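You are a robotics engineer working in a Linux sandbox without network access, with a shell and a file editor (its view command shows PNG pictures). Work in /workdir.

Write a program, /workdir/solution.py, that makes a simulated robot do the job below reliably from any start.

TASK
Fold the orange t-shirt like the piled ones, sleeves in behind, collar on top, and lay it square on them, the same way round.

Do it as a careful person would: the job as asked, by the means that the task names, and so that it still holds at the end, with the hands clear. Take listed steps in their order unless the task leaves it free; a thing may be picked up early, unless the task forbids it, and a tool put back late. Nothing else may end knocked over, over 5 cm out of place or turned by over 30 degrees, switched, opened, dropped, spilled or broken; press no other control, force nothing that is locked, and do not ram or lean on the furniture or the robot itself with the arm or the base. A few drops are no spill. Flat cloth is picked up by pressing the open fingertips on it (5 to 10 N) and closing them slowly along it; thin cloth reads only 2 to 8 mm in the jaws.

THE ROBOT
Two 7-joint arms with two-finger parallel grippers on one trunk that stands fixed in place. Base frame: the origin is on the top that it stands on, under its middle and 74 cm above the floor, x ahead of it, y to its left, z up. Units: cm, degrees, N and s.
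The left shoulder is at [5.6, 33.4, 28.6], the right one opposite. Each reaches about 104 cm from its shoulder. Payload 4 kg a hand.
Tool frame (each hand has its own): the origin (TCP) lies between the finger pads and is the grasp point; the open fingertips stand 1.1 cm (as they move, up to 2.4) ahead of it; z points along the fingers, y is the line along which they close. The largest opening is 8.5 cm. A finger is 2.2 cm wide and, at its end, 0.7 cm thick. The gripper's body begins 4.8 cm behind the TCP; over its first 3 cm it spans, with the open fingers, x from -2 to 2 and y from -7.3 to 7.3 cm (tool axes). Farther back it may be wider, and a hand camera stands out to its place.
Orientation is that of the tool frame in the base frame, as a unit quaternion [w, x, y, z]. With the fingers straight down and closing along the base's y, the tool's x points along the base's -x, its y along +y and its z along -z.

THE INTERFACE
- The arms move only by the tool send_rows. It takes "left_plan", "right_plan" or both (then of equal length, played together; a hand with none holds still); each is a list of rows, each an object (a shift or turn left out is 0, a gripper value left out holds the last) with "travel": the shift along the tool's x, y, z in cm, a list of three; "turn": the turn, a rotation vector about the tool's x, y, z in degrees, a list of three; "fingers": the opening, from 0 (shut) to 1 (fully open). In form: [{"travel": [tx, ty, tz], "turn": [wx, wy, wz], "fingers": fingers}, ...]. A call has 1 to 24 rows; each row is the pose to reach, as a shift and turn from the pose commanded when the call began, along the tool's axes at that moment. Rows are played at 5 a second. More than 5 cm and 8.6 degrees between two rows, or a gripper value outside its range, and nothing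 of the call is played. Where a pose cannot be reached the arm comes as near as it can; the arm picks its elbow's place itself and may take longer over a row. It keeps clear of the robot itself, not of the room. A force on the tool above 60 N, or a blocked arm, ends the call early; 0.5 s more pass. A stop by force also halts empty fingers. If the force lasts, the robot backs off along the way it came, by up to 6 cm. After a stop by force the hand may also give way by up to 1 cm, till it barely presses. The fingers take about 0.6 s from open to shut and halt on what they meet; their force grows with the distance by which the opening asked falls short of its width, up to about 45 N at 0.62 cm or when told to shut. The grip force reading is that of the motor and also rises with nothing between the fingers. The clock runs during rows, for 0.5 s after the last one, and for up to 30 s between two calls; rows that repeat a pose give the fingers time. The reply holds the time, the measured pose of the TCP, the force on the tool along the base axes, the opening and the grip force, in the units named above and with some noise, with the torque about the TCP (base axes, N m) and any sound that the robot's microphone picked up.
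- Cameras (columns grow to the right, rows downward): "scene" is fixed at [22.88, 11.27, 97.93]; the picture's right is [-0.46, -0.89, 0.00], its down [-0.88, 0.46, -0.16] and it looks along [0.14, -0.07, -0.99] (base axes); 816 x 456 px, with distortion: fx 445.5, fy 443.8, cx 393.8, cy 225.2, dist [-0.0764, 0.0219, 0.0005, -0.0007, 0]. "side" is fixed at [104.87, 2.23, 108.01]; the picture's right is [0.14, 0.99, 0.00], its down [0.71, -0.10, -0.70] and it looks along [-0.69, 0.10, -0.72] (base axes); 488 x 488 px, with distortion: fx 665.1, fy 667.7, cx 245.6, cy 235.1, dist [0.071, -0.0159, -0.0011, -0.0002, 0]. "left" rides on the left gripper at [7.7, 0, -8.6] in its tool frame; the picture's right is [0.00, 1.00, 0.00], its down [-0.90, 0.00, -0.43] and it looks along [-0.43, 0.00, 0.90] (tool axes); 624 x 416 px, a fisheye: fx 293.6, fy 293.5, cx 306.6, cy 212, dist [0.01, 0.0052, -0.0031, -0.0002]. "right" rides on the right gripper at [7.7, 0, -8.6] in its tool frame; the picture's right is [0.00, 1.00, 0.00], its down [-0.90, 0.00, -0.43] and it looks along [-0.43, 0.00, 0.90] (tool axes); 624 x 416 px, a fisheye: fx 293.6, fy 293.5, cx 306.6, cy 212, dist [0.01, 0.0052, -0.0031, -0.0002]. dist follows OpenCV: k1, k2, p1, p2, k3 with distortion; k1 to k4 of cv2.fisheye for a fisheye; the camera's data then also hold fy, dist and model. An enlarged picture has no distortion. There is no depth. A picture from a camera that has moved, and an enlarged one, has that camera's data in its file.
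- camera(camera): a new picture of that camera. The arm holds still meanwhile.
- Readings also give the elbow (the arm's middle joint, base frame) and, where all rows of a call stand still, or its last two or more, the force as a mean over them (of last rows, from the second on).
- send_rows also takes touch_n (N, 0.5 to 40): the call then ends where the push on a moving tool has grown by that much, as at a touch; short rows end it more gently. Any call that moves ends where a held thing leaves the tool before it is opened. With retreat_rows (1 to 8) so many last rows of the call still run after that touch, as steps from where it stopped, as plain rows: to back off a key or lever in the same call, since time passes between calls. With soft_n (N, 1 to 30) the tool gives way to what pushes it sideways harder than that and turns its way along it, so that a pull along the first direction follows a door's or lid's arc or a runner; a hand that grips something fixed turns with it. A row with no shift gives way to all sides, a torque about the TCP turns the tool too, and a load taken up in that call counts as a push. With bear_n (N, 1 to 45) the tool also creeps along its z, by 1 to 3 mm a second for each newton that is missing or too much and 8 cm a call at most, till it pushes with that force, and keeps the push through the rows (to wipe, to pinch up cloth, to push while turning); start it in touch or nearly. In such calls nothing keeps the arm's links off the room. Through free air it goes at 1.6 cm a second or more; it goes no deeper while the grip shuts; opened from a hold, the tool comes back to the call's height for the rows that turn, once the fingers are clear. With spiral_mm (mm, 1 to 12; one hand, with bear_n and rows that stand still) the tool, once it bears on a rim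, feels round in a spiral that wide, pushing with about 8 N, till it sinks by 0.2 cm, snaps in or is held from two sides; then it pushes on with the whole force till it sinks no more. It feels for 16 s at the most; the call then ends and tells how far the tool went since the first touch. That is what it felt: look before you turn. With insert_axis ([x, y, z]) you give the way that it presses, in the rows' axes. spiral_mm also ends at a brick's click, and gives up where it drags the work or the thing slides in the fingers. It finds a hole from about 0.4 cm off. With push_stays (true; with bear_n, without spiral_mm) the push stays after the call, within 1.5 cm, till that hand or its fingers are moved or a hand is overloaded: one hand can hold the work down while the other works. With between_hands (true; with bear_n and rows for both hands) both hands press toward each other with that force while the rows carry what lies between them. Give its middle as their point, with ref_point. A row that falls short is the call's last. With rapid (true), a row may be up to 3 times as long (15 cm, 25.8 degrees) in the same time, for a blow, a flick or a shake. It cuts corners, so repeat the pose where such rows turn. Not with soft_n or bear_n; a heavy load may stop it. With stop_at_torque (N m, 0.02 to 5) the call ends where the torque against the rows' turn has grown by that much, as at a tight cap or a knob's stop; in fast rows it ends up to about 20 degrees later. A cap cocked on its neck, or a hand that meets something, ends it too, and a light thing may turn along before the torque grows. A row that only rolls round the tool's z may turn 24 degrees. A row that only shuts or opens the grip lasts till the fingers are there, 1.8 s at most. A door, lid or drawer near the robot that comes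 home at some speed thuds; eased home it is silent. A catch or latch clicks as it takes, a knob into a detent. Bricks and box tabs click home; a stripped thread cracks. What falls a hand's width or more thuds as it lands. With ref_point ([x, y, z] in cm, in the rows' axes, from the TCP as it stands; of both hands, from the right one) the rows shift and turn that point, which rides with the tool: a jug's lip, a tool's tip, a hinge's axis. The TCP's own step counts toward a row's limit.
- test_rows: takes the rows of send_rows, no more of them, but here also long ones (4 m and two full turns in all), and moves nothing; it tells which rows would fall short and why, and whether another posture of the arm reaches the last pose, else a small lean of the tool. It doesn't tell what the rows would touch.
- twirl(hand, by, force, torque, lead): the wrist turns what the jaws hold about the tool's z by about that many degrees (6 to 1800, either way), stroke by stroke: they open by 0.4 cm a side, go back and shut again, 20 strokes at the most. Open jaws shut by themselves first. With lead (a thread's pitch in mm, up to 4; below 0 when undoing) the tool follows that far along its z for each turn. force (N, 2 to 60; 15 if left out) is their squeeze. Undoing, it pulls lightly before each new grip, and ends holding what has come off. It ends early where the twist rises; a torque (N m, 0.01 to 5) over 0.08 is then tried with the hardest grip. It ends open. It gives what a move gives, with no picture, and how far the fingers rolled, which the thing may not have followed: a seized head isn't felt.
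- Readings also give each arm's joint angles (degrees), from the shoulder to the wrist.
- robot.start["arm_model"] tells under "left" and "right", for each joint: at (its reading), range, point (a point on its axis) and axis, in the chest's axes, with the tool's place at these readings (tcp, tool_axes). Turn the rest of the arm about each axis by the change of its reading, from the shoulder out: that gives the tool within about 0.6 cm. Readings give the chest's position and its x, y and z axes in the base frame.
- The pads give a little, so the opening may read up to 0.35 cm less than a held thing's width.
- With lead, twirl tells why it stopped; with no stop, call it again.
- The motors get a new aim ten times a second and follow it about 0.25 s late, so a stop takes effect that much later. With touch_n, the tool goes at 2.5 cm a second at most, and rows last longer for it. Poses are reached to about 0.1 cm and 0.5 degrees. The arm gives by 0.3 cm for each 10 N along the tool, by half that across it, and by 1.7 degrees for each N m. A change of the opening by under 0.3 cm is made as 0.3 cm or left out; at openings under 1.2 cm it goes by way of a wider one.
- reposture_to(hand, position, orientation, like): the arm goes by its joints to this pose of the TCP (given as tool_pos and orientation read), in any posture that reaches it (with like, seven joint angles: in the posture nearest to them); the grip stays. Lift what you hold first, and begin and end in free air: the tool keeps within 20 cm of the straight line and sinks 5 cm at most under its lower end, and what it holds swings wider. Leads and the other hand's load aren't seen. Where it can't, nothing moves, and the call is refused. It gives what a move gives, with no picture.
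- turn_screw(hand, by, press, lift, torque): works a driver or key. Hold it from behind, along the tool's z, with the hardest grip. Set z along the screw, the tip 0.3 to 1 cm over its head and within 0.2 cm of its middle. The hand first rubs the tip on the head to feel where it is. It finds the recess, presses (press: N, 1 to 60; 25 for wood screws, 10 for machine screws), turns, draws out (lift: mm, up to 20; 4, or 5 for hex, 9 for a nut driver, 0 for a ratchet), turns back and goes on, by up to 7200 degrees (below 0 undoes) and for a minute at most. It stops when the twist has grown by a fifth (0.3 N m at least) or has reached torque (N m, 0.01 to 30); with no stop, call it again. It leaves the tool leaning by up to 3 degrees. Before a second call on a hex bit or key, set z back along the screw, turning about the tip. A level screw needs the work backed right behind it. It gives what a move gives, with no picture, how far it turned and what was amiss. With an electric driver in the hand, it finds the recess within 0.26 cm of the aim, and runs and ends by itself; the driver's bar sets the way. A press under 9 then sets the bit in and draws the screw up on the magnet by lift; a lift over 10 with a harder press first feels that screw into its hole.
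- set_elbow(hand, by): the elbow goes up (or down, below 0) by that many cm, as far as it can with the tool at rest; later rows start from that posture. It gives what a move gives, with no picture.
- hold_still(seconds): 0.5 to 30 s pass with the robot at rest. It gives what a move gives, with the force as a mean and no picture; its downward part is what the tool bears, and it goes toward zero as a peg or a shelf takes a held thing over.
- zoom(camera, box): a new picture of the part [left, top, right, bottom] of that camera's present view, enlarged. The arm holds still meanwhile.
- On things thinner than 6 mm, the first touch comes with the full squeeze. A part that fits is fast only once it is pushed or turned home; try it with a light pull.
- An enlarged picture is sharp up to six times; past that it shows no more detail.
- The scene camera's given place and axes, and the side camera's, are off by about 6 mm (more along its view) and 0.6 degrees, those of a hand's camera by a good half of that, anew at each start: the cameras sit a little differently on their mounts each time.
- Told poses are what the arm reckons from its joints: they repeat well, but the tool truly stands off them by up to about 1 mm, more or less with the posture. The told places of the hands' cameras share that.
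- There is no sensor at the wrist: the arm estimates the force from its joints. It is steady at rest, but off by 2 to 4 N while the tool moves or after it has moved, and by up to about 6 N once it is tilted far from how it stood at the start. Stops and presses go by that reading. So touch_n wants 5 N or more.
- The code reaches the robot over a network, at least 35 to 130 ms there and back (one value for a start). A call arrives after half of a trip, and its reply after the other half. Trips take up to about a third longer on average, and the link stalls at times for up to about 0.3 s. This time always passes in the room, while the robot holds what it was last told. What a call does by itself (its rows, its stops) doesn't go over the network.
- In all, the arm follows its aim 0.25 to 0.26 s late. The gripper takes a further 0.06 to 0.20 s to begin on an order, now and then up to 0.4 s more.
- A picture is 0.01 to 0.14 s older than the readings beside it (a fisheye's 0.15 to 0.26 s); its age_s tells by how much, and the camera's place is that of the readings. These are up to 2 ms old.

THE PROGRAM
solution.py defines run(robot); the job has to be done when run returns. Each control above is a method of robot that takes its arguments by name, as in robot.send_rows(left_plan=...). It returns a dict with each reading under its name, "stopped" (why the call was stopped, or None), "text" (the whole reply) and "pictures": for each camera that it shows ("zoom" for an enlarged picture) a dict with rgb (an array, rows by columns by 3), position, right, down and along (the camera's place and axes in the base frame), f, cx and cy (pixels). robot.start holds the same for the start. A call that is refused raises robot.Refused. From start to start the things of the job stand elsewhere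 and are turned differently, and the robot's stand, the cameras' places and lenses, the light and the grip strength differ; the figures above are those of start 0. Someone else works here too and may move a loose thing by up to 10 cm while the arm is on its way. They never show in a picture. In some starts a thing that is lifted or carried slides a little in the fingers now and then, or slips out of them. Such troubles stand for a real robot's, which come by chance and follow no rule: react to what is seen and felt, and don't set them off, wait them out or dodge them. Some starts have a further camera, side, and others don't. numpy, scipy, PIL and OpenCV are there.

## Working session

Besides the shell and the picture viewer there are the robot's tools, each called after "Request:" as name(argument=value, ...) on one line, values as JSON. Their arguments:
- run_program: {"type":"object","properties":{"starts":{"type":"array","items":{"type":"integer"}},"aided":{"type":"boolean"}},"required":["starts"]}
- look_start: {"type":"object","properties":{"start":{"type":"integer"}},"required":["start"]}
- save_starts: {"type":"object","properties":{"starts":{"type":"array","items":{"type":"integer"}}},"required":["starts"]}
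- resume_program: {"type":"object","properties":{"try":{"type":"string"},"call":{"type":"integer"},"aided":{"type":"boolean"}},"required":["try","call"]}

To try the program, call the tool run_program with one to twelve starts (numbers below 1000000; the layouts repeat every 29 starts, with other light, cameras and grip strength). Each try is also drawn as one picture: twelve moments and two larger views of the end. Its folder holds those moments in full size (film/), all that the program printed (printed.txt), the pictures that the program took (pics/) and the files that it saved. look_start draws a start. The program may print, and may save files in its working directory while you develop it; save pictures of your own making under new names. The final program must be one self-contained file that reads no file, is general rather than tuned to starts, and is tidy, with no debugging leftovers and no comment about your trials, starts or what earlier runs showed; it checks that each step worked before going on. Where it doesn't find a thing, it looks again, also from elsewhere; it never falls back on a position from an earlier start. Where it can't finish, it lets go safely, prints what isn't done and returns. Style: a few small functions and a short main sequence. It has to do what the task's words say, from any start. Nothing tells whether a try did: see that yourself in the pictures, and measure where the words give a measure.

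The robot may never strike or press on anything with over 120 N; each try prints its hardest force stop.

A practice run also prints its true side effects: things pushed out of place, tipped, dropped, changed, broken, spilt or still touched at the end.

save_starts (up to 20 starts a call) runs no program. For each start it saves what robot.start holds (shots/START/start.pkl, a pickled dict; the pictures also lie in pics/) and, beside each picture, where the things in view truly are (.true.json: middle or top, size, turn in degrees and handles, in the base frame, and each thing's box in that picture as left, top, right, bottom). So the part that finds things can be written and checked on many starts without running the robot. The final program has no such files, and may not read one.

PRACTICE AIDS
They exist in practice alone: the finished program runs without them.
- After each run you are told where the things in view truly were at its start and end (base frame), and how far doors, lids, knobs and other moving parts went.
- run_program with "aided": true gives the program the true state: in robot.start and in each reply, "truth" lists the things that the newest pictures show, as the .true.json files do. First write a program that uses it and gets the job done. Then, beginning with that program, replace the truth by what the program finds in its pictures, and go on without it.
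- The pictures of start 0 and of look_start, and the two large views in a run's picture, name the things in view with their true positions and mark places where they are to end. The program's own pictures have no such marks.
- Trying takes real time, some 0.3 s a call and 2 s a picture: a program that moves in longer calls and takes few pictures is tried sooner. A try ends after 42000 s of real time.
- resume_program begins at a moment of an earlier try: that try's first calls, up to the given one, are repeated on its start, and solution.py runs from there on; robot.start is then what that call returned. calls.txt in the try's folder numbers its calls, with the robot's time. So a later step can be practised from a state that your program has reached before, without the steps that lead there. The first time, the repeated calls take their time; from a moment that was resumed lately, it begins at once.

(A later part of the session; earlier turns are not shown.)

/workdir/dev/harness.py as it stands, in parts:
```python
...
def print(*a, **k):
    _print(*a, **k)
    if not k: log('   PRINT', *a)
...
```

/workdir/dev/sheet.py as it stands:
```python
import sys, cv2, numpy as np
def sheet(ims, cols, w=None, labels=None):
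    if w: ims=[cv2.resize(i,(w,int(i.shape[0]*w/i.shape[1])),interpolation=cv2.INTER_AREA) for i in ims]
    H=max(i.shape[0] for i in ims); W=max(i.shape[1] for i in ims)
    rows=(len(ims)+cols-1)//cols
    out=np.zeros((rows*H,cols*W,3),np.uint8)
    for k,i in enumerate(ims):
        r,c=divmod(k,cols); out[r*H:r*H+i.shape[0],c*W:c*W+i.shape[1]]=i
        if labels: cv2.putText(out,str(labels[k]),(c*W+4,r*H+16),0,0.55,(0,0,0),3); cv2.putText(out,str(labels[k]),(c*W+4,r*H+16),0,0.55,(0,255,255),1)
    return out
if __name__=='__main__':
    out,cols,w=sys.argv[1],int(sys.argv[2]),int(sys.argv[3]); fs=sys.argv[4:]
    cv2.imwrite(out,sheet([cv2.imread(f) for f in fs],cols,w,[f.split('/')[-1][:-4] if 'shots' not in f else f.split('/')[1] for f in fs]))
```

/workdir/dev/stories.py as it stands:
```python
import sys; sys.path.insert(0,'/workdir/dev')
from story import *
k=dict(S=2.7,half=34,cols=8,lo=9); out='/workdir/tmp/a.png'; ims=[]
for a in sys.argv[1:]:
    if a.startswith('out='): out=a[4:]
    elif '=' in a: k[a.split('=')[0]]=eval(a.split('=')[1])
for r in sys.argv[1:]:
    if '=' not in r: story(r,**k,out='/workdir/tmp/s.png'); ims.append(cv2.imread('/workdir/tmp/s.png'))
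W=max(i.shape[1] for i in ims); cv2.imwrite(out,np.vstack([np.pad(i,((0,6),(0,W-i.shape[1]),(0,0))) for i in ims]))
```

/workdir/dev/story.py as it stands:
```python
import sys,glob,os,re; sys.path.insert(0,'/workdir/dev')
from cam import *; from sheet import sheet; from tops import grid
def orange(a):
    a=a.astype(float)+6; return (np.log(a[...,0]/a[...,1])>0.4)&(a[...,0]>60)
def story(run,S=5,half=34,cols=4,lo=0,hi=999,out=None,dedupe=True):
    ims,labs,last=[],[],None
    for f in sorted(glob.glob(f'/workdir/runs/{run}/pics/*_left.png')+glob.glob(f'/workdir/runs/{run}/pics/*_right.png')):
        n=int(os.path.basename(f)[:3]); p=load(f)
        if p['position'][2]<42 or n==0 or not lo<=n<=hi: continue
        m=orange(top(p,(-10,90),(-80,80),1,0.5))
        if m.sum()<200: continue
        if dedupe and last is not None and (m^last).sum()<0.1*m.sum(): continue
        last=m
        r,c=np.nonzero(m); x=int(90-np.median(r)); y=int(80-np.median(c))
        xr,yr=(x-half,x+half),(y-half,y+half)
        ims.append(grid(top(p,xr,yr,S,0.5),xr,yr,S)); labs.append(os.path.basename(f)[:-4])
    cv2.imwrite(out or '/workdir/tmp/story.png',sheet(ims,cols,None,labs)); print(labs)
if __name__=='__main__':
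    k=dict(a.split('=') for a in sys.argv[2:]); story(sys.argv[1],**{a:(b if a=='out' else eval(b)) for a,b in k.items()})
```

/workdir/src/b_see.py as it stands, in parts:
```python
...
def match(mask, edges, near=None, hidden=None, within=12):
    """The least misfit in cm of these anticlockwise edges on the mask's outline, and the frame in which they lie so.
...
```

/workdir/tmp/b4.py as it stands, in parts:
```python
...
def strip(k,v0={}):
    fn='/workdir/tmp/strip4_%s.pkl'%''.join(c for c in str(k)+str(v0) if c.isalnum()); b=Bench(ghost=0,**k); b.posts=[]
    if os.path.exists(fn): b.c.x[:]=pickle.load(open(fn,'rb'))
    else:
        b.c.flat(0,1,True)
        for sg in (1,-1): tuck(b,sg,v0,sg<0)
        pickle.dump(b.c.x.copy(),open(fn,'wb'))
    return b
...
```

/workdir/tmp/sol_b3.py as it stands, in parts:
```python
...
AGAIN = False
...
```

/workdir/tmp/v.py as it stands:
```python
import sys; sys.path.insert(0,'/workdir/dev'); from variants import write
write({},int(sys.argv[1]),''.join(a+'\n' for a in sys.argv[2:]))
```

```bash
cd /workdir && cat tmp/h6.py | cut -c1-260; cat dev/brief.py | cut -c1-260; ls shots | tr '\n' ' '
```

```text
import sys,pickle; sys.path.insert(0,'/workdir/dev')
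import mock,numpy as np
from cam import load
S=mock.load()
for o in pickle.load(open('/workdir/tmp/piled.pkl','rb')):
    v=S.read_view(load(o['f']),S.PILE_TOP+1.8); b=S.Box(S.Frame(complex(*o['est'][:2]),S.heading(o['est'][2])),*o['est'][3:])
    f=S.flaws_of(v,b); print(o['run'].ljust(13),*['%.2f'%x for x in f.values()],'REFOLD' if max(f.values())>.8 else '')
print(list(f))
"""One line per operation of a run."""
import sys,re
for run in sys.argv[1:]:
    print('==',run); out=[]; ms=[]
    for l in open(f'/workdir/runs/{run}/log.txt'):
        l=l.rstrip(); m=re.match(r'(\d+) t(\S+) w\d+ (\S+)',l)
        if m:
            H=re.findall(r'\| (l|r) \[([^]]*)\] F\[[^]]*\] w(\S+) ff(\d+)',l); f=lambda p:','.join('%.0f'%float(a) for a in p.split(',')[:3])
            if 'press_and' in m[3] and 'TOUCH' not in l: out.append('\n%s t%.0f [%s] %s %s'%(m[1],float(m[2]),' '.join(ms),m[3].split('/')[0],' '.join('%s(%s)%s'%(h,f(p),w) for h,p,w,_ in H))); ms=[]
            elif 'stretch' in m[3] and len(H)==2: out.append('taut%.0f'%abs(complex(*map(float,H[0][1].split(',')[:2]))-complex(*map(float,H[1][1].split(',')[:2]))))
            elif 'let_go' in m[3]: out.append('->'+' '.join('%s(%s)'%(h,f(p).rsplit(',',1)[0]) for h,p,w,_ in H))
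            if '!!' in l and 'TOUCH' not in l and "None ['stops so far" not in l and "None ['hardest" not in l: out.append('\n    %s %s !!%s\n'%(m[1],m[3],l.split('!!')[1][:170]))
        elif l.startswith('   match'): ms.append(l.split()[2])
        elif l.startswith('   ready'): ms.append('R'+l.split()[1][0]+l.split()[4][0])
        elif l.startswith(('   PRINT','   flaws','   box','Trace','  File')): out.append('<'+l.strip().replace('PRINT ','').replace("'",'')+'>')
    print(' '.join(out))
0 1 10 11 12 125 13 14 15 154 16 17 18 19 2 20 21 22 23 24 25 26 27 28 29 3 30 31 32 33 34 35 36 37 38 39 4 5 6 67 7 8 9 96 
```

```bash
cd /workdir && sed -i "s/elif 'stretch' in m\[3\]/elif m[3].endswith('hang_taut')/" dev/brief.py && tail -22 dev/mock.py | cut -c1-330; time timeout 560 python3 dev/mock.py 1 23 TMAX=430 "begin='flat'" "extra=('harness.py',)" FORCE=1 2>&1 | cut -c1-1500
```

```text
        if sys._getframe(1).f_code.co_name not in ('best_pair',): m.cost=r[0]
        return r
    S.cheapest=ch2
    if kw.get('STOP'):
        def stop(*a): m.notes.append('<FLAT>'); raise Out()
        setattr(S,kw['STOP'],stop)
    try: S.run(m)
    except Out: m.notes.append('<TMAX>')
    except Exception:
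        import traceback; traceback.print_exc(limit=-4)
    m.shot(); pickle.dump(m.film,open(f'/workdir/tmp/film{i}.pkl','wb'))
    print(i,STAND[i%29],m.score(),'t%d act%d cpu%.0f wall%d'%(m.w.t,m.w.active,m.cpu,time.time()-t),' '.join(n for n in m.notes if V or '@' not in n)[:400],('\n      '+' '.join('%s=%d#%d%s'%(k,*v) for k,v in m.worst.items())) if m.worst else '',flush=True)
def show(ids,cols=10,w=150,out='/workdir/tmp/a.png'):
    ims,labs=[],[]
    for i in ids:
        F=pickle.load(open(f'/workdir/tmp/film{i}.pkl','rb'))[:-1]; F=F+[(F[0][0]*0,'')]*(-len(F)%cols)
        ims+=[f for f,_ in F]; labs+=[('%d:'%i if j==0 else '')+l.split(' ')[-1] for j,(_,l) in enumerate(F)]
    cv2.imwrite(out,sheet(ims,cols,w,labs))
if __name__=='__main__':
    os.chdir('/workdir/tmp'); kw={a.split('=')[0]:eval(a.split('=',1)[1]) for a in sys.argv[1:] if '=' in a}; ids=[int(a) for a in sys.argv[1:] if '=' not in a]; cols=kw.pop('cols',10)
    with Pool(2,maxtasksperchild=1) as p: p.starmap(trial,[(i,kw) for i in ids],1)
    show(ids,cols,1500//cols)
1 A BAD z32.4 L7.6 W47.1 s15.8 e[-26.0,10.7,39.8,-11.6] top0.56 t433 act219 cpu36 wall115 |spread 38/15 |tuck 2/0 |tuck 1/0 ~lunwi-33 |pile_u 0/0 ~runwi-48 <Folding again: its edges are off those of the pile> |spread 36/7 ~runwi-129 |spread 23/0 |tuck 4/0 ~runwi38 |tuck 1/0 |pile_u 0/1 ~runwi-38 <Folding again: something sticks out> |spread 37/12 |spread 21/0 |spread 44/0 |spread 21/0 |spread 43/14 |draw_o 5/1 |open_o 11/0 <TMAX> 
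      e:look_a/travel/_logge=129#100r l:look_a/travel/_logge=0#100r6 s:_g/carry/_logge=12#188r[19,-22,44,125,5,-9]
23 B BAD z13.7 L35.8 W25.1 s11.0 e[-12.4,25.3,18.5,-12.3] top0.31 t430 act200 cpu36 wall164 |spread 68/9 ~runwi-79 |tuck 1/0 |tuck 0/0 ~lunwi-52 |pile_u 0/10 <Folding again: its edges are off those of the pile> |spread 68/4 |spread 69/8 ~runwi-91 |spread 61/1 |tuck 2/0 |tuck 1/0 |pile_u 0/5 ~lunwi-52 <Folding again: its edges are off those of the pile> |spread 71/4 ~lunwi-132 |spread 66/1 |spread 74/10 ~lunwi-48 ~runwi-77 |spread 66/1 |tuck 3/0 <TMAX> 
      s:pinch/press_/_logge=9#69r[22,-34,0,32,-17,-11] e:look_a/travel/_logge=132#205l e:let_go/glide/_logge=86#204l l:look_a/travel/_logge=0#205l6 l:_g/carry/_logge=0#231r6 p:_g/carry/_logge=1#234r e:_g/carry/_logge=94#234r
real	2m58.337s
user	4m55.828s
sys	0m3.583s
```

```bash
cd /workdir && rm -rf tmp/src_b14 && cp -r src tmp/src_b14 && python3 tmp/v.py 10500 "FORCE = 2" && python3 -c "import ast;ast.parse(open('solution.py').read())" && tail -4 solution.py
```

```text
VARIANTS = {}
WALL = 10500
VARIANTS = {}
FORCE = 2
```

Request:
run_program(starts=[609,610,611,612,614,616,617,618,624,626,632,635])

```text
start 609: the program ran to its end; ended at 573 s after 318 calls; force stops 0; side effects: lemon tee is still touched; picture: runs/026_start609/film.png
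truly, at the start (base frame, cm): orange t-shirt middle [31.3, 1.7, 2.6], its own corners (two of the hem, then the upper outer ends) [[31.2, 3.6, 0.1], [27.4, -2.0, 0.1], [25.1, -5.5, 0.5], [35.2, 10.8, 0.1]], the middle of its top edge [21.0, -3.3, 0.1], 24% lying open; folded blue t-shirt middle [44.4, 28.3, 3.1], turned 28.0 degrees; folded green t-shirt middle [45.3, 28.5, 1.0], turned 26.0 degrees
truly, at the end (base frame, cm): orange t-shirt middle [22.0, 9.0, 0.7], its own corners (two of the hem, then the upper outer ends) [[19.1, -16.1, 0.7], [44.4, -4.8, 0.5], [28.3, 20.1, 0.1], [7.3, 8.2, 0.6]], the middle of its top edge [14.1, 24.9, 0.2], 72% lying open; folded blue t-shirt middle [44.8, 29.0, 3.1], turned 28.0 degrees; folded green t-shirt middle [45.3, 28.6, 1.0], turned 26.0 degrees
Folding again: its size is not that of the others
Folding again: its size is not that of the others
wall

start 610: the program ran to its end; ended at 599 s after 325 calls; force stops 0; side effects: none; picture: runs/026_start610/film.png
truly, at the start (base frame, cm): orange t-shirt middle [22.5, 6.5, 2.6], its own corners (two of the hem, then the upper outer ends) [[21.4, 8.0, 0.1], [21.2, 1.3, 0.1], [21.1, -2.9, 0.5], [20.8, 16.2, 0.1]], the middle of its top edge [16.4, -3.3, 0.1], 24% lying open; folded blue t-shirt middle [49.8, 30.3, 3.1], turned 65.0 degrees; folded green t-shirt middle [50.1, 30.9, 1.0], turned 63.0 degrees
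truly, at the end (base frame, cm): orange t-shirt middle [51.7, 29.5, 5.9], its own corners (two of the hem, then the upper outer ends) [[44.3, 29.9, 4.7], [49.2, 36.4, 5.2], [45.3, 30.5, 6.2], [48.6, 34.1, 4.8]], the middle of its top edge [40.9, 35.1, 4.3], 28% lying open; folded blue t-shirt middle [49.8, 30.3, 3.1], turned 65.0 degrees; folded green t-shirt middle [50.1, 30.9, 1.0], turned 63.0 degrees
Folding again: it is not square
Folding again: its size is not that of the others
wall

start 611: the program ran to its end; ended at 583 s after 305 calls; force stops 0; side effects: lemon tee is still touched; picture: runs/026_start611/film.png
truly, at the start (base frame, cm): orange t-shirt middle [31.6, -11.7, 2.6], its own corners (two of the hem, then the upper outer ends) [[29.8, -11.4, 0.1], [34.1, -16.5, 0.1], [36.8, -19.7, 0.5], [23.9, -5.6, 0.1]], the middle of its top edge [33.6, -23.1, 0.1], 24% lying open; folded blue t-shirt middle [25.3, 12.2, 3.1], turned 104.0 degrees; folded green t-shirt middle [25.1, 12.4, 1.0], turned 101.0 degrees
truly, at the end (base frame, cm): orange t-shirt middle [33.6, -20.5, 0.5], its own corners (two of the hem, then the upper outer ends) [[53.0, -3.9, -3.3], [26.8, 3.4, 4.3], [8.5, -22.9, 1.2], [51.0, -33.6, 0.3]], the middle of its top edge [28.1, -36.8, 0.5], 88% lying open; folded blue t-shirt middle [25.3, 12.3, 3.1], turned 104.0 degrees; folded green t-shirt middle [25.1, 12.4, 1.0], turned 101.0 degrees
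Folding again: it is not square
Folding again: it is not square
Setback: the shirt has been moved
Setback: the shirt has been moved
wall

start 612: the program ran to its end; ended at 610 s after 325 calls; force stops 0; side effects: lemon tee is still touched; picture: runs/026_start612/film.png
truly, at the start (base frame, cm): orange t-shirt middle [24.5, -1.0, 2.6], its own corners (two of the hem, then the upper outer ends) [[24.1, 0.8, 0.1], [21.2, -5.2, 0.1], [19.5, -9.1, 0.5], [26.9, 8.5, 0.1]], the middle of its top edge [15.0, -7.5, 0.1], 24% lying open; folded blue t-shirt middle [48.0, 39.6, 3.1], turned 59.0 degrees; folded green t-shirt middle [48.0, 39.9, 1.0], turned 56.0 degrees
truly, at the end (base frame, cm): orange t-shirt middle [30.5, 14.7, 0.6], its own corners (two of the hem, then the upper outer ends) [[11.7, -0.2, 0.8], [37.3, -9.2, 1.1], [42.8, 15.0, 3.1], [19.4, 27.5, 0.1]], the middle of its top edge [37.3, 33.5, 0.2], 85% lying open
Folding again: it is not square
wall

start 614: the program ran to its end; ended at 590 s after 324 calls; force stops 0; side effects: none; picture: runs/026_start614/film.png
truly, at the start (base frame, cm): orange t-shirt middle [31.9, -14.4, 2.6], its own corners (two of the hem, then the upper outer ends) [[30.0, -14.3, 0.1], [35.1, -18.7, 0.1], [38.3, -21.4, 0.5], [23.3, -9.6, 0.1]], the middle of its top edge [35.7, -25.3, 0.1], 24% lying open; folded blue t-shirt middle [34.2, 26.4, 3.1], turned 98.0 degrees
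truly, at the end (base frame, cm): orange t-shirt middle [36.4, 27.6, 6.0], its own corners (two of the hem, then the upper outer ends) [[30.4, 20.1, 5.1], [32.0, 32.0, 4.9], [31.4, 23.8, 6.0], [32.4, 29.7, 4.6]], the middle of its top edge [23.8, 26.0, 4.3], 28% lying open
Folding again: it is not square
Folding again: it is not square
The shirt lies folded on the pile.

start 616: the program ran to its end; ended at 627 s after 342 calls; force stops 0; side effects: none; picture: runs/026_start616/film.png
truly, at the start (base frame, cm): orange t-shirt middle [34.7, 6.4, 2.6], its own corners (two of the hem, then the upper outer ends) [[34.7, 8.3, 0.1], [30.7, 2.9, 0.1], [28.3, -0.6, 0.5], [38.8, 15.4, 0.1]], the middle of its top edge [24.2, 1.7, 0.1], 24% lying open; folded blue t-shirt middle [52.8, 23.9, 3.1], turned 33.0 degrees; folded green t-shirt middle [53.9, 24.4, 1.0], turned 30.0 degrees
truly, at the end (base frame, cm): orange t-shirt middle [20.9, 0.6, 2.1], its own corners (two of the hem, then the upper outer ends) [[9.8, 2.1, 0.2], [11.7, -4.3, 1.1], [36.7, 2.9, 1.3], [14.5, 0.9, 0.1]], the middle of its top edge [27.9, 10.0, 1.0], 30% lying open; white laundry tub middle [-31.1, 0.0, 5.0], turned 48.0 degrees
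Folding again: its edges are off those of the pile
Folding again: it is not square
Setback: the shirt has slipped from the fingers
wall

start 617: the program ran to its end; ended at 614 s after 343 calls; force stops 0; side effects: lemon tee is still touched; picture: runs/026_start617/film.png
truly, at the start (base frame, cm): orange t-shirt middle [24.1, 0.4, 2.6], its own corners (two of the hem, then the upper outer ends) [[24.1, 2.3, 0.1], [20.0, -3.0, 0.1], [17.5, -6.4, 0.5], [28.5, 9.3, 0.1]], the middle of its top edge [13.5, -3.9, 0.1], 24% lying open; folded blue t-shirt middle [47.0, 35.2, 3.1], turned 34.0 degrees; folded green t-shirt middle [48.1, 35.7, 1.0], turned 31.0 degrees
truly, at the end (base frame, cm): orange t-shirt middle [31.2, 5.8, 0.8], its own corners (two of the hem, then the upper outer ends) [[20.8, -14.3, 0.2], [28.4, -16.6, 0.3], [32.9, 18.0, 1.3], [38.3, 14.4, 0.1]], the middle of its top edge [37.7, 24.1, 0.2], 52% lying open; folded green t-shirt middle [48.1, 35.8, 1.0], turned 31.0 degrees; folded blue t-shirt middle [47.2, 35.5, 3.1], turned 34.0 degrees
Folding again: something sticks out
Folding again: its size is not that of the others
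wall

start 618: the program ran to its end; ended at 591 s after 289 calls; force stops 0; side effects: lemon tee is still touched; picture: runs/026_start618/film.png
truly, at the start (base frame, cm): orange t-shirt middle [20.5, 15.7, 2.6], its own corners (two of the hem, then the upper outer ends) [[21.9, 14.4, 0.1], [21.1, 21.0, 0.1], [20.5, 25.2, 0.5], [23.6, 6.4, 0.1]], the middle of its top edge [25.1, 26.3, 0.1], 24% lying open; folded blue t-shirt middle [25.1, -9.6, 3.1], turned -68.0 degrees; folded green t-shirt middle [25.3, -10.4, 1.0], turned -70.0 degrees; white laundry tub middle [57.0, 67.0, 5.0], turned -87.0 degrees
truly, at the end (base frame, cm): orange t-shirt middle [42.3, 23.5, 0.7], its own corners (two of the hem, then the upper outer ends) [[39.6, 45.2, 0.1], [18.9, 28.3, 1.3], [34.6, 6.7, 0.1], [55.0, 27.0, 0.1]], the middle of its top edge [56.1, 9.9, 0.2], 74% lying open; white laundry tub middle [57.0, 67.0, 5.0], turned -87.0 degrees; folded blue t-shirt middle [24.6, -10.3, 3.1], turned -67.0 degrees; folded green t-shirt middle [24.8, -11.1, 1.0], turned -70.0 degrees
Folding again: something sticks out
wall

start 624: the program ran to its end; ended at 547 s after 300 calls; force stops 0; side effects: lemon tee is still touched; picture: runs/026_start624/film.png
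truly, at the start (base frame, cm): orange t-shirt middle [28.1, -13.0, 2.6], its own corners (two of the hem, then the upper outer ends) [[26.6, -11.9, 0.1], [28.3, -18.4, 0.1], [29.5, -22.4, 0.5], [23.7, -4.2, 0.1]], the middle of its top edge [25.1, -24.1, 0.1], 24% lying open; folded blue t-shirt middle [29.7, 12.2, 3.1], turned 59.0 degrees; folded green t-shirt middle [30.5, 12.4, 1.0], turned 56.0 degrees
truly, at the end (base frame, cm): orange t-shirt middle [28.5, -17.3, 0.8], its own corners (two of the hem, then the upper outer ends) [[45.3, -29.4, 0.2], [50.6, -4.9, 0.2], [21.5, -12.9, 0.1], [26.3, -30.0, 0.1]], the middle of its top edge [8.7, -17.3, 0.2], 63% lying open; folded blue t-shirt middle [29.8, 12.3, 3.1], turned 59.0 degrees; folded green t-shirt middle [30.5, 12.5, 1.0], turned 56.0 degrees
Folding again: it is not square
Setback: the shirt has slipped from the fingers
Folding again: it is not smooth
wall

start 626: the program ran to its end; ended at 579 s after 319 calls; force stops 0; side effects: lemon tee is still touched; picture: runs/026_start626/film.png
truly, at the start (base frame, cm): orange t-shirt middle [20.7, 5.7, 2.6], its own corners (two of the hem, then the upper outer ends) [[20.2, 7.5, 0.1], [17.8, 1.2, 0.1], [16.3, -2.7, 0.5], [22.4, 15.4, 0.1]], the middle of its top edge [11.8, -1.5, 0.1], 24% lying open; folded blue t-shirt middle [42.3, 26.2, 3.1], turned 41.0 degrees; folded green t-shirt middle [43.3, 26.9, 1.0], turned 38.0 degrees
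truly, at the end (base frame, cm): orange t-shirt middle [19.8, -1.7, 1.5], its own corners (two of the hem, then the upper outer ends) [[13.4, -8.6, 0.7], [25.5, -22.4, 0.1], [17.7, 3.0, 0.1], [11.1, 17.8, 1.0]], the middle of its top edge [21.0, 10.1, 0.2], 37% lying open
Folding again: it is not square
Folding again: something sticks out
wall

start 632: the program ran to its end; ended at 584 s after 309 calls; force stops 0; side effects: lemon tee is still touched; picture: runs/026_start632/film.png
truly, at the start (base frame, cm): orange t-shirt middle [33.9, -16.0, 2.6], its own corners (two of the hem, then the upper outer ends) [[32.2, -15.0, 0.1], [34.6, -21.3, 0.1], [36.2, -25.2, 0.5], [28.6, -7.6, 0.1]], the middle of its top edge [32.0, -27.3, 0.1], 24% lying open; folded blue t-shirt middle [23.1, 11.6, 3.1], turned 61.0 degrees; folded green t-shirt middle [23.8, 11.8, 1.0], turned 59.0 degrees
truly, at the end (base frame, cm): orange t-shirt middle [31.2, -21.4, 0.8], its own corners (two of the hem, then the upper outer ends) [[24.3, -46.1, 0.6], [48.2, -37.7, 1.2], [44.2, -8.7, 0.4], [14.4, -19.9, 0.1]], the middle of its top edge [26.9, -2.8, 0.2], 78% lying open; white laundry tub middle [-12.0, -62.0, 5.0], turned 93.0 degrees
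Folding again: it is not square
Folding again: it is not smooth
wall

start 635: the program ran to its end; ended at 494 s after 243 calls; force stops 0; side effects: lemon tee is still touched; picture: runs/026_start635/film.png
truly, at the start (base frame, cm): orange t-shirt middle [26.9, -18.6, 2.6], its own corners (two of the hem, then the upper outer ends) [[25.5, -17.4, 0.1], [26.6, -24.0, 0.1], [27.3, -28.1, 0.5], [23.5, -9.4, 0.1]], the middle of its top edge [22.7, -29.4, 0.1], 24% lying open; folded blue t-shirt middle [23.7, 5.8, 3.1], turned 64.0 degrees; folded green t-shirt middle [24.4, 6.0, 1.0], turned 61.0 degrees
truly, at the end (base frame, cm): orange t-shirt middle [24.8, -26.9, 0.8], its own corners (two of the hem, then the upper outer ends) [[25.8, -52.1, 0.2], [40.5, -41.6, 0.2], [34.8, -6.7, 1.7], [4.5, -26.4, 0.6]], the middle of its top edge [13.4, -10.9, 0.4], 80% lying open; folded blue t-shirt middle [24.1, 6.8, 3.1], turned 63.0 degrees; folded green t-shirt middle [24.4, 6.1, 1.0], turned 61.0 degrees
Setback: a hand was held up
Setback: a hand was held up
wall
```

```bash
cd /workdir && for d in runs/026_start*; do echo "== $(basename $d) L$(( ${d##*start} % 29 ))"; grep -a "PRINT\|flaws\|press_and" $d/log.txt | python3 -c "
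import sys,re
out=[];last=None
for l in sys.stdin:
    l=l.strip()
    if l.startswith('PRINT'): out.append(l[6:].replace('lift ','').replace('Folding again','\n  AGAIN'))
    elif l.startswith('flaws'): out.append('\n    '+str(list(eval(l[6:]).values())))
    else:
        m=re.match(r'(\d+) t(\S+) w\d+ (\w+)',l)
        if m and m[3] in('draw_out','open_out','tuck','pile_up') and 'TOUCH' not in l and l.count('|')>=1 and 'ff0' not in l: out.append(m[3][:4]+'@%.0f'%float(m[2]))
print(' | '.join(out))
"; done
```

```text
== 026_start609 L0
draw@45 | open@74 | taut 36.5 -> 40.2 of 52.0 | H  t96 | H  t133 | S  t164 | tuck@208 | tuck@230 | tuck@254 | pile@287 | 
    [0.46, 0.73, 0.47, 0.31, 0.69, 0.41, 0.39, 0.0] | hem_first 1 | 
  AGAIN: its size is not that of the others | N  t315 | S  t347 | H  t376 | S  t403 | tuck@447 | tuck@471 | pile@498 | 
    [0.61, 0.95, 0.53, 0.39, 0.78, 0.42, 0.93, 0.0] | hem_first -1 | 
  AGAIN: its size is not that of the others | N  t518 | S  t550 | wall
== 026_start610 L1
draw@43 | open@70 | taut 38.9 -> 42.6 of 52.0 | H  t93 | H over t126 | tuck@176 | tuck@206 | pile@236 | 
    [0.48, 0.61, 0.72, 0.47, 0.74, 0.36, 0.0, 0.0] | hem_first -1 | 
  AGAIN: it is not square | N  t255 | S  t287 | H  t317 | tuck@365 | tuck@390 | pile@418 | 
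    [0.23, 0.44, 0.32, 0.31, 0.42, 0.39, 0.1, 0.0] | hem_first 1 | 
  AGAIN: its size is not that of the others | N  t436 | H  t480 | taut 19.4 -> 26.5 of 27.6 | tuck@530 | tuck@555 | pile@587 | wall
== 026_start611 L2
draw@48 | open@80 | taut 37.8 -> 41.2 of 52.0 | H  t101 | tuck@150 | tuck@178 | pile@209 | 
    [0.42, 0.34, 0.57, 0.41, 0.65, 0.38, 0.29, 0.0] | hem_first 1 | 
  AGAIN: it is not square | N  t230 | S  t261 | H  t296 | taut 23.6 -> 25.7 of 27.6 | tuck@346 | tuck@375 | pile@406 | 
    [0.19, 0.2, 0.4, 0.32, 0.55, 0.26, 0.06, 0.0] | hem_first -1 | 
  AGAIN: it is not square | N  t431 | S  t461 | H  t496 | taut 21.6 -> 23.7 of 27.6 | H  t534 | Setback: the shirt has been moved | H  t544 | Setback: the shirt has been moved | S  t553 | wall
== 026_start612 L3
draw@40 | open@68 | taut 39.0 -> 41.4 of 52.0 | H  t86 | tuck@135 | tuck@159 | pile@189 | 
    [0.32, 0.37, 0.44, 0.29, 0.54, 0.26, 0.15, 0.0] | hem_first -1 | 
  AGAIN: it is not square | N  t209 | S  t245 | H  t256 | taut 20.7 -> 22.6 of 27.6 | S  t294 | H  t323 | taut 22.7 -> 26.5 of 27.6 | draw@371 | open@399 | taut 40.6 -> 45.4 of 52.0 | H  t419 | S over t447 | draw@488 | open@524 | taut 35.4 -> 41.6 of 52.0 | H  t548 | H  t583 | wall
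== 026_start614 L5
draw@44 | open@73 | taut 39.8 -> 43.1 of 52.0 | H  t93 | tuck@141 | tuck@168 | pile@198 | 
    [0.35, 0.44, 0.35, 0.25, 0.45, 0.4, 0.26, 0.0] | hem_first -1 | 
  AGAIN: it is not square | N  t222 | S  t262 | H  t298 | tuck@341 | tuck@366 | pile@393 | 
    [0.28, 0.29, 0.48, 0.23, 0.52, 0.3, 0.05, 0.0] | hem_first 1 | 
  AGAIN: it is not square | N  t417 | H  t465 | taut 23.0 -> 26.7 of 27.6 | tuck@515 | tuck@537 | pile@565 | 
    [0.32, 0.46, 0.42, 0.21, 0.56, 0.33, 0.48, 0.0] | hem_first -1 | The shirt lies folded on the pile.
== 026_start616 L7
draw@45 | open@76 | taut 39.0 -> 40.9 of 52.0 | H  t98 | tuck@146 | tuck@170 | pile@198 | 
    [0.9, 0.77, 0.36, 0.3, 0.58, 0.31, 0.29, 0.0] | hem_first 1 | 
  AGAIN: its edges are off those of the pile | N  t215 | S  t255 | H  t290 | S  t316 | H  t344 | tuck@387 | tuck@408 | pile@436 | 
    [0.58, 0.35, 0.55, 0.3, 0.68, 0.28, 0.27, 0.03] | hem_first -1 | 
  AGAIN: it is not square | N  t452 | S  t490 | H  t500 | taut 21.0 -> 23.9 of 27.6 | S  t543 | H  t573 | draw@610 | Setback: the shirt has slipped from the fingers | wall
== 026_start617 L8
draw@44 | open@73 | taut 37.0 -> 42.5 of 52.0 | H  t94 | tuck@144 | tuck@170 | pile@200 | 
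    [0.26, 0.31, 0.82, 0.23, 0.75, 0.19, 0.33, 0.0] | hem_first -1 | 
  AGAIN: something sticks out | N  t220 | S  t258 | H  t289 | S  t315 | tuck@362 | tuck@384 | pile@412 | 
    [0.31, 0.49, 0.24, 0.2, 0.47, 0.34, 0.11, 0.0] | hem_first 1 | 
  AGAIN: its size is not that of the others | N  t429 | H  t474 | H  t503 | H  t534 | taut 20.1 -> 22.7 of 27.6 | tuck@585 | tuck@608 | wall
== 026_start618 L9
draw@48 | open@84 | taut 38.7 -> 42.3 of 52.0 | H  t102 | H over t145 | S  t184 | S  t214 | draw@258 | open@289 | taut 42.1 -> 46.8 of 52.0 | S over t311 | H  t348 | tuck@404 | tuck@432 | pile@465 | 
    [0.87, 0.8, 0.95, 0.43, 0.74, 0.35, 0.24, 0.0] | hem_first -1 | 
  AGAIN: something sticks out | N  t486 | S  t521 | H  t554 | taut 24.1 -> 26.2 of 27.6 | wall
== 026_start624 L15
draw@45 | open@75 | taut 37.3 -> 44.4 of 52.0 | H  t95 | H  t128 | tuck@172 | tuck@196 | pile@223 | 
    [0.36, 0.43, 0.62, 0.51, 0.66, 0.31, 0.34, 0.0] | hem_first -1 | 
  AGAIN: it is not square | N  t250 | Setback: the shirt has slipped from the fingers | draw@296 | open@326 | open@332 | taut 38.5 -> 42.4 of 52.0 | H over t352 | H over t394 | tuck@440 | tuck@464 | pile@505 | 
    [0.55, 0.36, 0.45, 0.69, 0.57, 0.26, 0.19, 0.0] | hem_first 1 | 
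  AGAIN: it is not smooth | N  t523 | wall
== 026_start626 L17
draw@45 | open@75 | taut 38.1 -> 41.4 of 52.0 | H  t97 | tuck@151 | tuck@176 | pile@202 | 
    [0.43, 0.54, 0.61, 0.28, 0.67, 0.24, 0.43, 0.0] | hem_first 1 | 
  AGAIN: it is not square | N  t219 | H  t254 | taut 19.7 -> 22.5 of 27.6 | S  t290 | H  t327 | H  t333 | taut 17.5 -> 18.8 of 27.6 | S  t369 | tuck@411 | tuck@434 | tuck@456 | pile@499 | 
    [0.5, 0.39, 1.45, 0.21, 0.88, 0.25, 0.27, 0.0] | hem_first -1 | 
  AGAIN: something sticks out | N  t518 | draw@564 | draw@570 | wall
== 026_start632 L23
draw@48 | open@78 | taut 38.2 -> 43.3 of 52.0 | H  t96 | S  t134 | tuck@185 | tuck@209 | pile@242 | 
    [0.31, 0.12, 0.4, 0.36, 0.52, 0.21, 0.08, 0.0] | hem_first -1 | 
  AGAIN: it is not square | N  t259 | S  t290 | H  t329 | taut 22.0 -> 26.5 of 27.6 | S  t369 | tuck@417 | tuck@442 | tuck@471 | pile@505 | 
    [0.33, 0.06, 0.32, 0.63, 0.52, 0.39, 0.01, 0.0] | hem_first 1 | 
  AGAIN: it is not smooth | N  t523 | H  t554 | taut 21.0 -> 26.6 of 27.6 | wall
== 026_start635 L26
draw@46 | open@77 | taut 37.7 -> 45.5 of 52.0 | H  t98 | Setback: a hand was held up | draw@151 | open@188 | taut 32.1 -> 34.4 of 52.0 | S  t212 | H  t258 | taut 21.5 -> 25.6 of 27.6 | Setback: a hand was held up | draw@315 | open@346 | taut 35.1 -> 37.8 of 52.0 | H over t365 | S  t401 | H  t443 | taut 21.6 -> 23.1 of 27.6 | S  t485 | wall
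```

```bash
cd /workdir && python3 dev/stories.py 026_start609 026_start610 026_start611 026_start612 S=2.6 cols=10 half=34 >/dev/null
```

```text
(no output)
```

View /workdir/tmp/a.png

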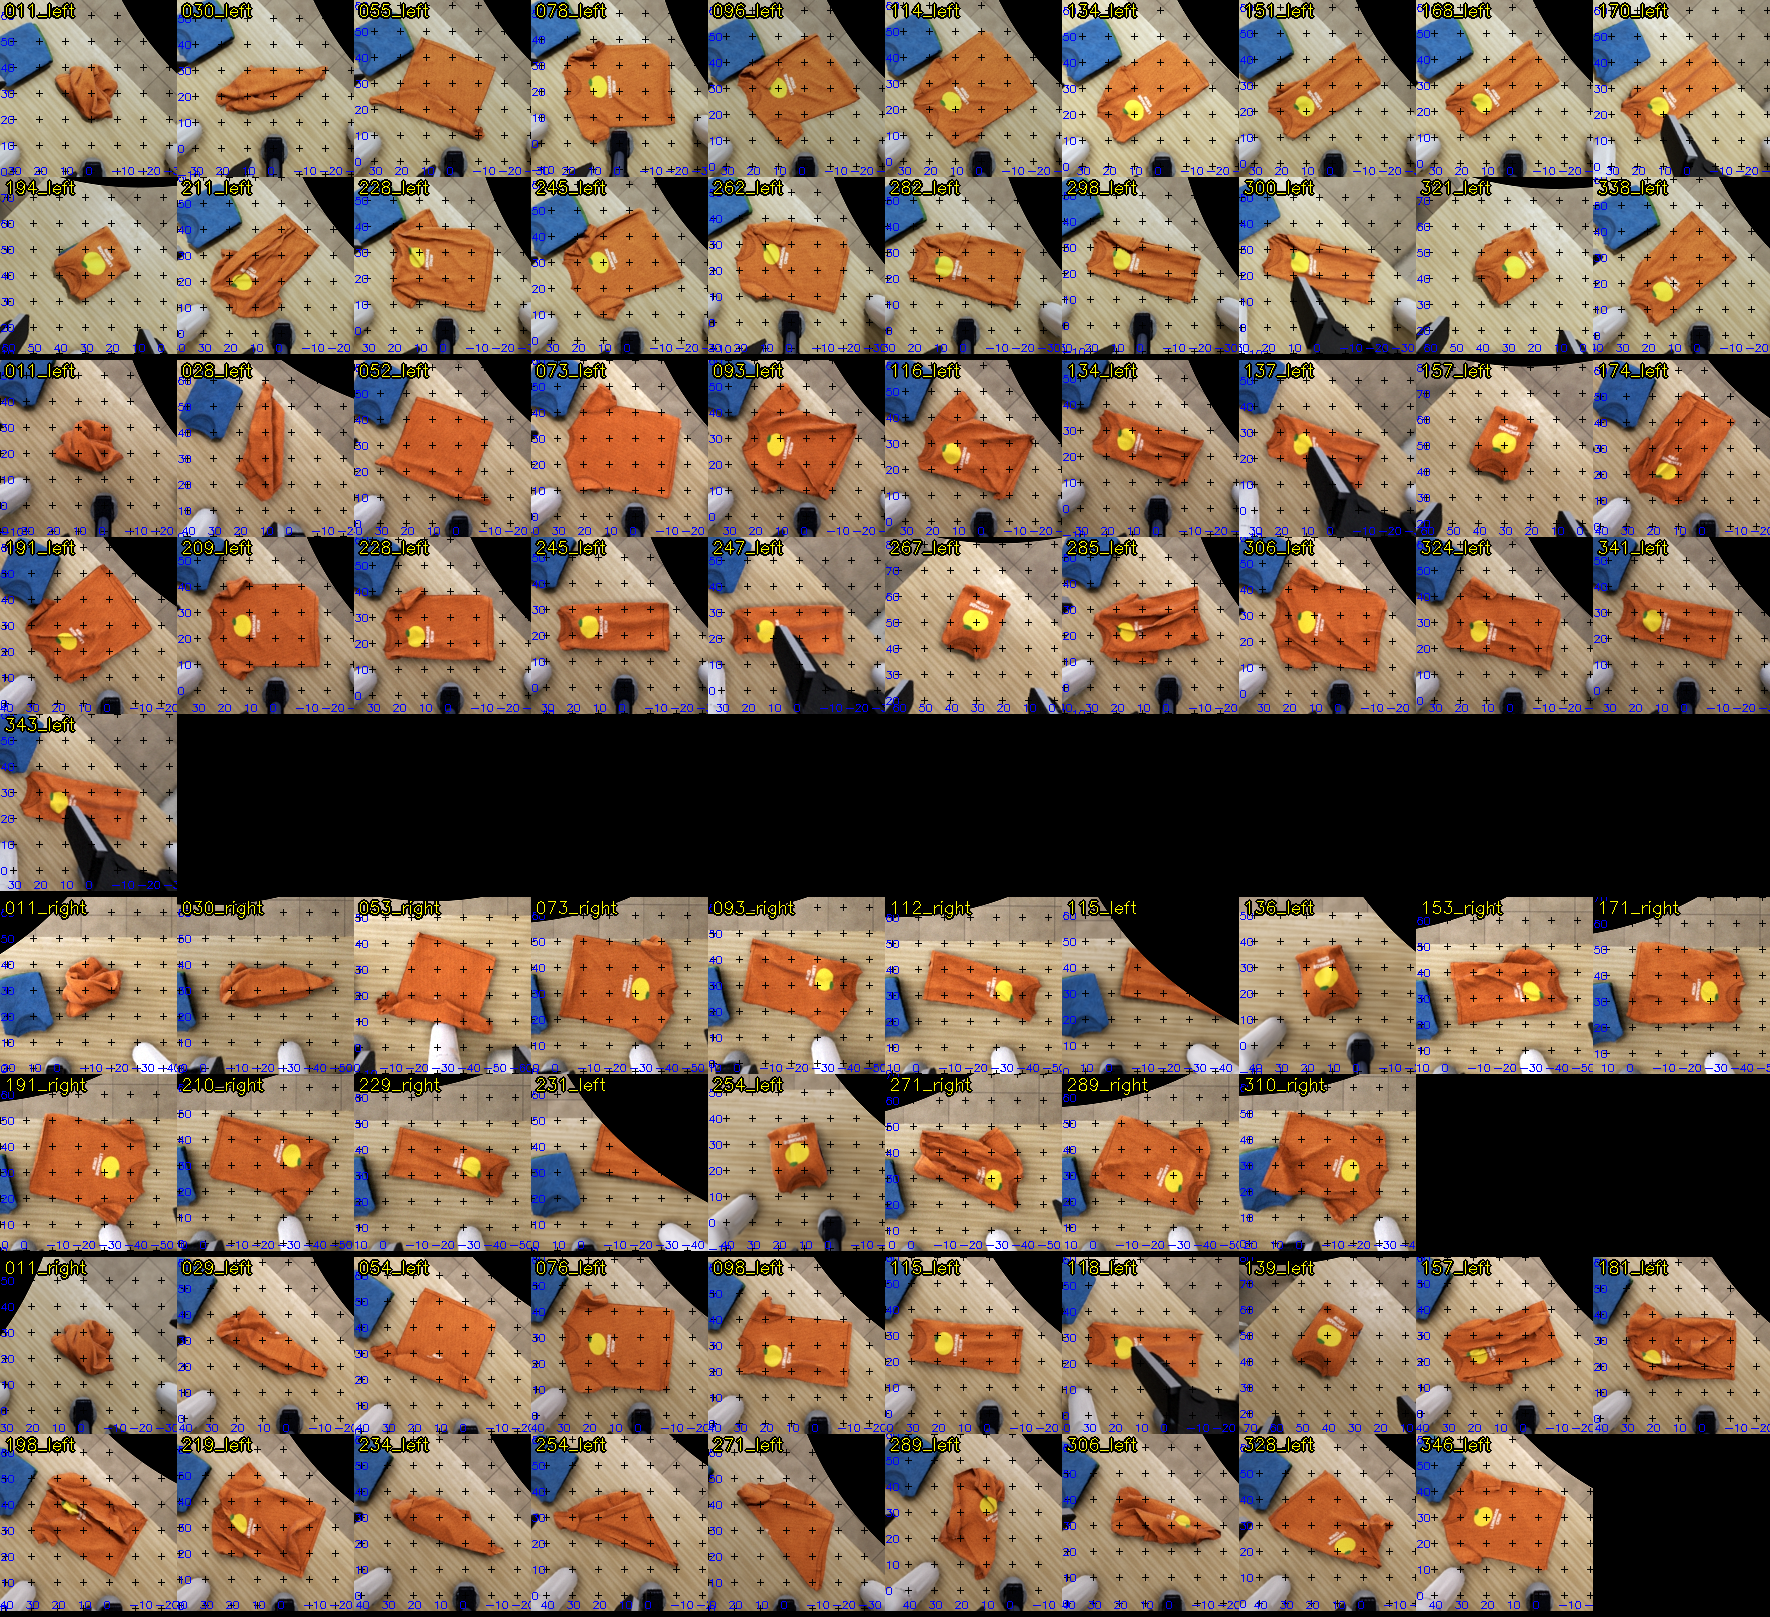

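```bash
cd /workdir && python3 dev/stories.py 026_start635 026_start626 026_start618 026_start617 S=2.6 cols=10 half=34 >/dev/null; for d in runs/026_start*; do grep -a "!!" $d/log.txt | grep -av "TOUCH\|stops so far\|None \['hardest" | cut -c1-520 | sed "s#^#${d:14:3} #"; done
```

```text
611 289 t559.6 w10265 pinch/hover_over/travel  | l [13.8,-22.2,12.8,-18.1,11.9,-4.3] F[0,0,1] w3.53 ff0 q[82,39,-12,83,23,57,-86] | r [37.2,-31,12,-18,-5.4,1.8] F[1,1,1] w3.48 ff0 q[10,18,12,120,-7,48,-12] !! None ["left hand out of reach, approached as far as the arm can: row 18 (row 18: the arm would meet the robot's body; short by 1.3 cm and 1.0 degrees)"]
611 292 t561.9 w10274 spread/pinch/press_and_close  | l [13.6,-23,5.2,-18.1,13,-4.4] F[0,-1,1] w3.53 ff0 q[85,46,-9,86,26,48,-90] | r [37.1,-31.1,2.1,-18.5,-5.2,1.8] F[1,1,1] w3.48 ff0 q[8,32,9,126,-14,28,-6] !! None ["left hand out of reach, approached as far as the arm can: row 3 (row 3: the arm would meet the robot's body; short by 3.0 cm and 0.0 degrees)"]
611 293 t563.2 w10278 spread/pinch/press_and_close  | l [13.6,-23.1,3.5,-18.1,13,-4.4] F[1,0,2] w3.53 ff0 q[85,47,-8,86,27,46,-91] !! None ["left hand out of reach, approached as far as the arm can: row 1 (row 1: the arm would meet the robot's body; short by 1.4 cm and 0.0 degrees)"]
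612 135 t255.9 w4473 pinch/hover_over/travel  | l [30.1,29.4,12.3,17.7,-12,-3.5] F[2,-1,-0] w3.48 ff0 q[4,15,1,125,-5,51,-16] | r [13.2,22.1,13.2,191.9,11.5,3.3] F[-0,-1,-0] w3.52 ff0 q[72,42,-31,81,36,64,79] !! None ['right hand out of reach, approached as far as the arm can: row 16 (row 16: the arm would meet the other arm; short by 1.9 cm and 6.0 degrees)']
616 278 t500.5 w8698 pinch/hover_over/travel  | l [27.8,26.6,12.2,12,-13.6,-2.9] F[1,3,-0] w3.52 ff0 q[16,14,9,127,-9,52,-13] | r [11.9,21.5,13.2,186.2,11.7,1.8] F[0,0,1] w3.47 ff0 q[62,51,-57,80,55,77,60] !! None ['right hand out of reach, approached as far as the arm can: row 16 (row 16: the arm would meet the other arm; short by 2.0 cm and 6.0 degrees)']
616 338 t613.0 w10442 hang_and_lay/hang/carry  | l [32.6,37.7,44,9.9,-0.1,0.2] F[1,1,-1] w2.99 ff0 q[36,-8,38,83,5,103,-7] | r [19.4,3.6,44.7,65.4,-1.1,7.5] F[-0,0,0] w0.0 ff26 q[25,11,-53,69,6,97,-11] !! stopped in row 14 (right hand): the held thing left the tool; the commanded pose is now the measured one 
624 145 t270.5 w5287 hang_and_lay/hang/carry  | l [31.1,17.6,13.8,37.1,-11.5,-8.2] F[-2,-0,-1] w0.0 ff24 q[58,21,51,121,-30,60,-26] | r [25.2,7.7,14.2,-62.2,-1.3,6.3] F[-0,0,-0] w0.44 ff30 q[50,26,-17,103,5,47,-130] !! stopped in row 3 (left hand): the held thing left the tool; the commanded pose is now the measured one 
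626 178 t332.7 w6238 pinch/hover_over/travel  | l [7.8,-20.3,13.1,-9.2,5.3,-1.3] F[-0,1,-0] w3.48 ff0 q[73,41,-32,82,29,64,-103] | r [23.6,-24.2,12.4,-9.2,-18,3.1] F[1,2,-1] w3.56 ff0 q[26,14,15,130,-12,54,-12] !! None ["left hand out of reach, approached as far as the arm can: row 18 (row 18: the arm would meet the robot's body; short by 1.6 cm and 2.0 degrees)"]
632 73 t160.8 w2883 spread/let_go/glide  | l [13.9,-7.7,1.5,-89.7,0.2,0] F[1,2,1] w2.52 ff0 q[68,39,-16,112,20,32,-8] | r [14,-32.8,1.4,115,-42,4.7] F[1,2,1] w2.52 ff0 q[-24,51,-26,133,21,45,92] !! stopped in row 6 (right hand): the arm was blocked (arm near the robot's body); the commanded pose is now the  
635 54 t120.2 w2463 spread/hang_and_lay/carry  | l [10.7,-37.4,29.7,-9.7,-41.5,-27.2] F[1,-3,4] w0.28 ff3 q[56,50,-23,52,-33,71,-52] | r [37.2,-41.1,28.7,-10.1,9.6,-0.3] F[-0,0,-1] w0.25 ff3 q[-32,-4,-13,111,-4,64,10] !! None ['left hand out of reach, approached as far as the arm can: row 7 (row 7: the arm would meet the other arm; short by 1.3 cm and 2.0 degrees)']
635 56 t122.3 w2510 spread/hang_and_lay/carry  | l [10.7,-37.3,29.5,-9.7,-41.5,-27.1] F[0,-2,4] w0.28 ff4 q[62,48,-8,52,-45,75,-46] | r [37.3,-41.1,28.7,-10,10.1,0] F[-2,-0,-2] w0.25 ff3 q[-32,-4,-13,111,-5,64,11] !! None ['left hand out of reach, approached as far as the arm can: row 1 (row 1: the arm would meet the other arm; short by 1.0 cm and 2.0 degrees)']
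635 137 t280.9 w5744 spread/spread/hang_taut  | l [9.1,-50.3,43.8,-9.3,-33.2,-59.2] F[6,-3,2] w0.28 ff24 q[51,52,-58,54,-2,34,-62] | r [35.2,-55.1,43.5,-10.4,8.3,-4.8] F[-4,0,-1] w0.4 ff24 q[-34,0,5,79,-1,91,28] !! None ['left hand out of reach, approached as far as the arm can: row 1 (row 1: the arm would meet the other arm; short by 0.4 cm and 0.0 degrees)']
635 139 t284.2 w5832 spread/spread/carry  | l [11.7,-36.3,28.5,-10.5,-43.9,-24.3] F[3,-2,4] w0.28 ff24 q[46,60,-55,48,-4,71,-64] | r [37.6,-38.6,26.3,-9.7,8.7,4.9] F[-1,-2,-1] w0.4 ff24 q[-29,-2,-11,113,-9,62,12] !! None ['left hand out of reach, approached as far as the arm can: row 8 (row 8: the arm would meet the other arm; short by 3.1 cm and 3.0 degrees)']
635 141 t288.0 w5921 spread/spread/carry  | l [12,-35.8,28,-9.8,-42.3,-24.5] F[3,-3,3] w0.28 ff24 q[61,49,-7,52,-45,78,-46] | r [37.6,-38.6,26.4,-10.1,8.6,4.9] F[-2,-0,-2] w0.4 ff23 q[-29,-2,-10,113,-9,62,12] !! None ['left hand out of reach, approached as far as the arm can: row 2 (row 2: the arm would meet the other arm; short by 2.1 cm and 2.0 degrees)']
```

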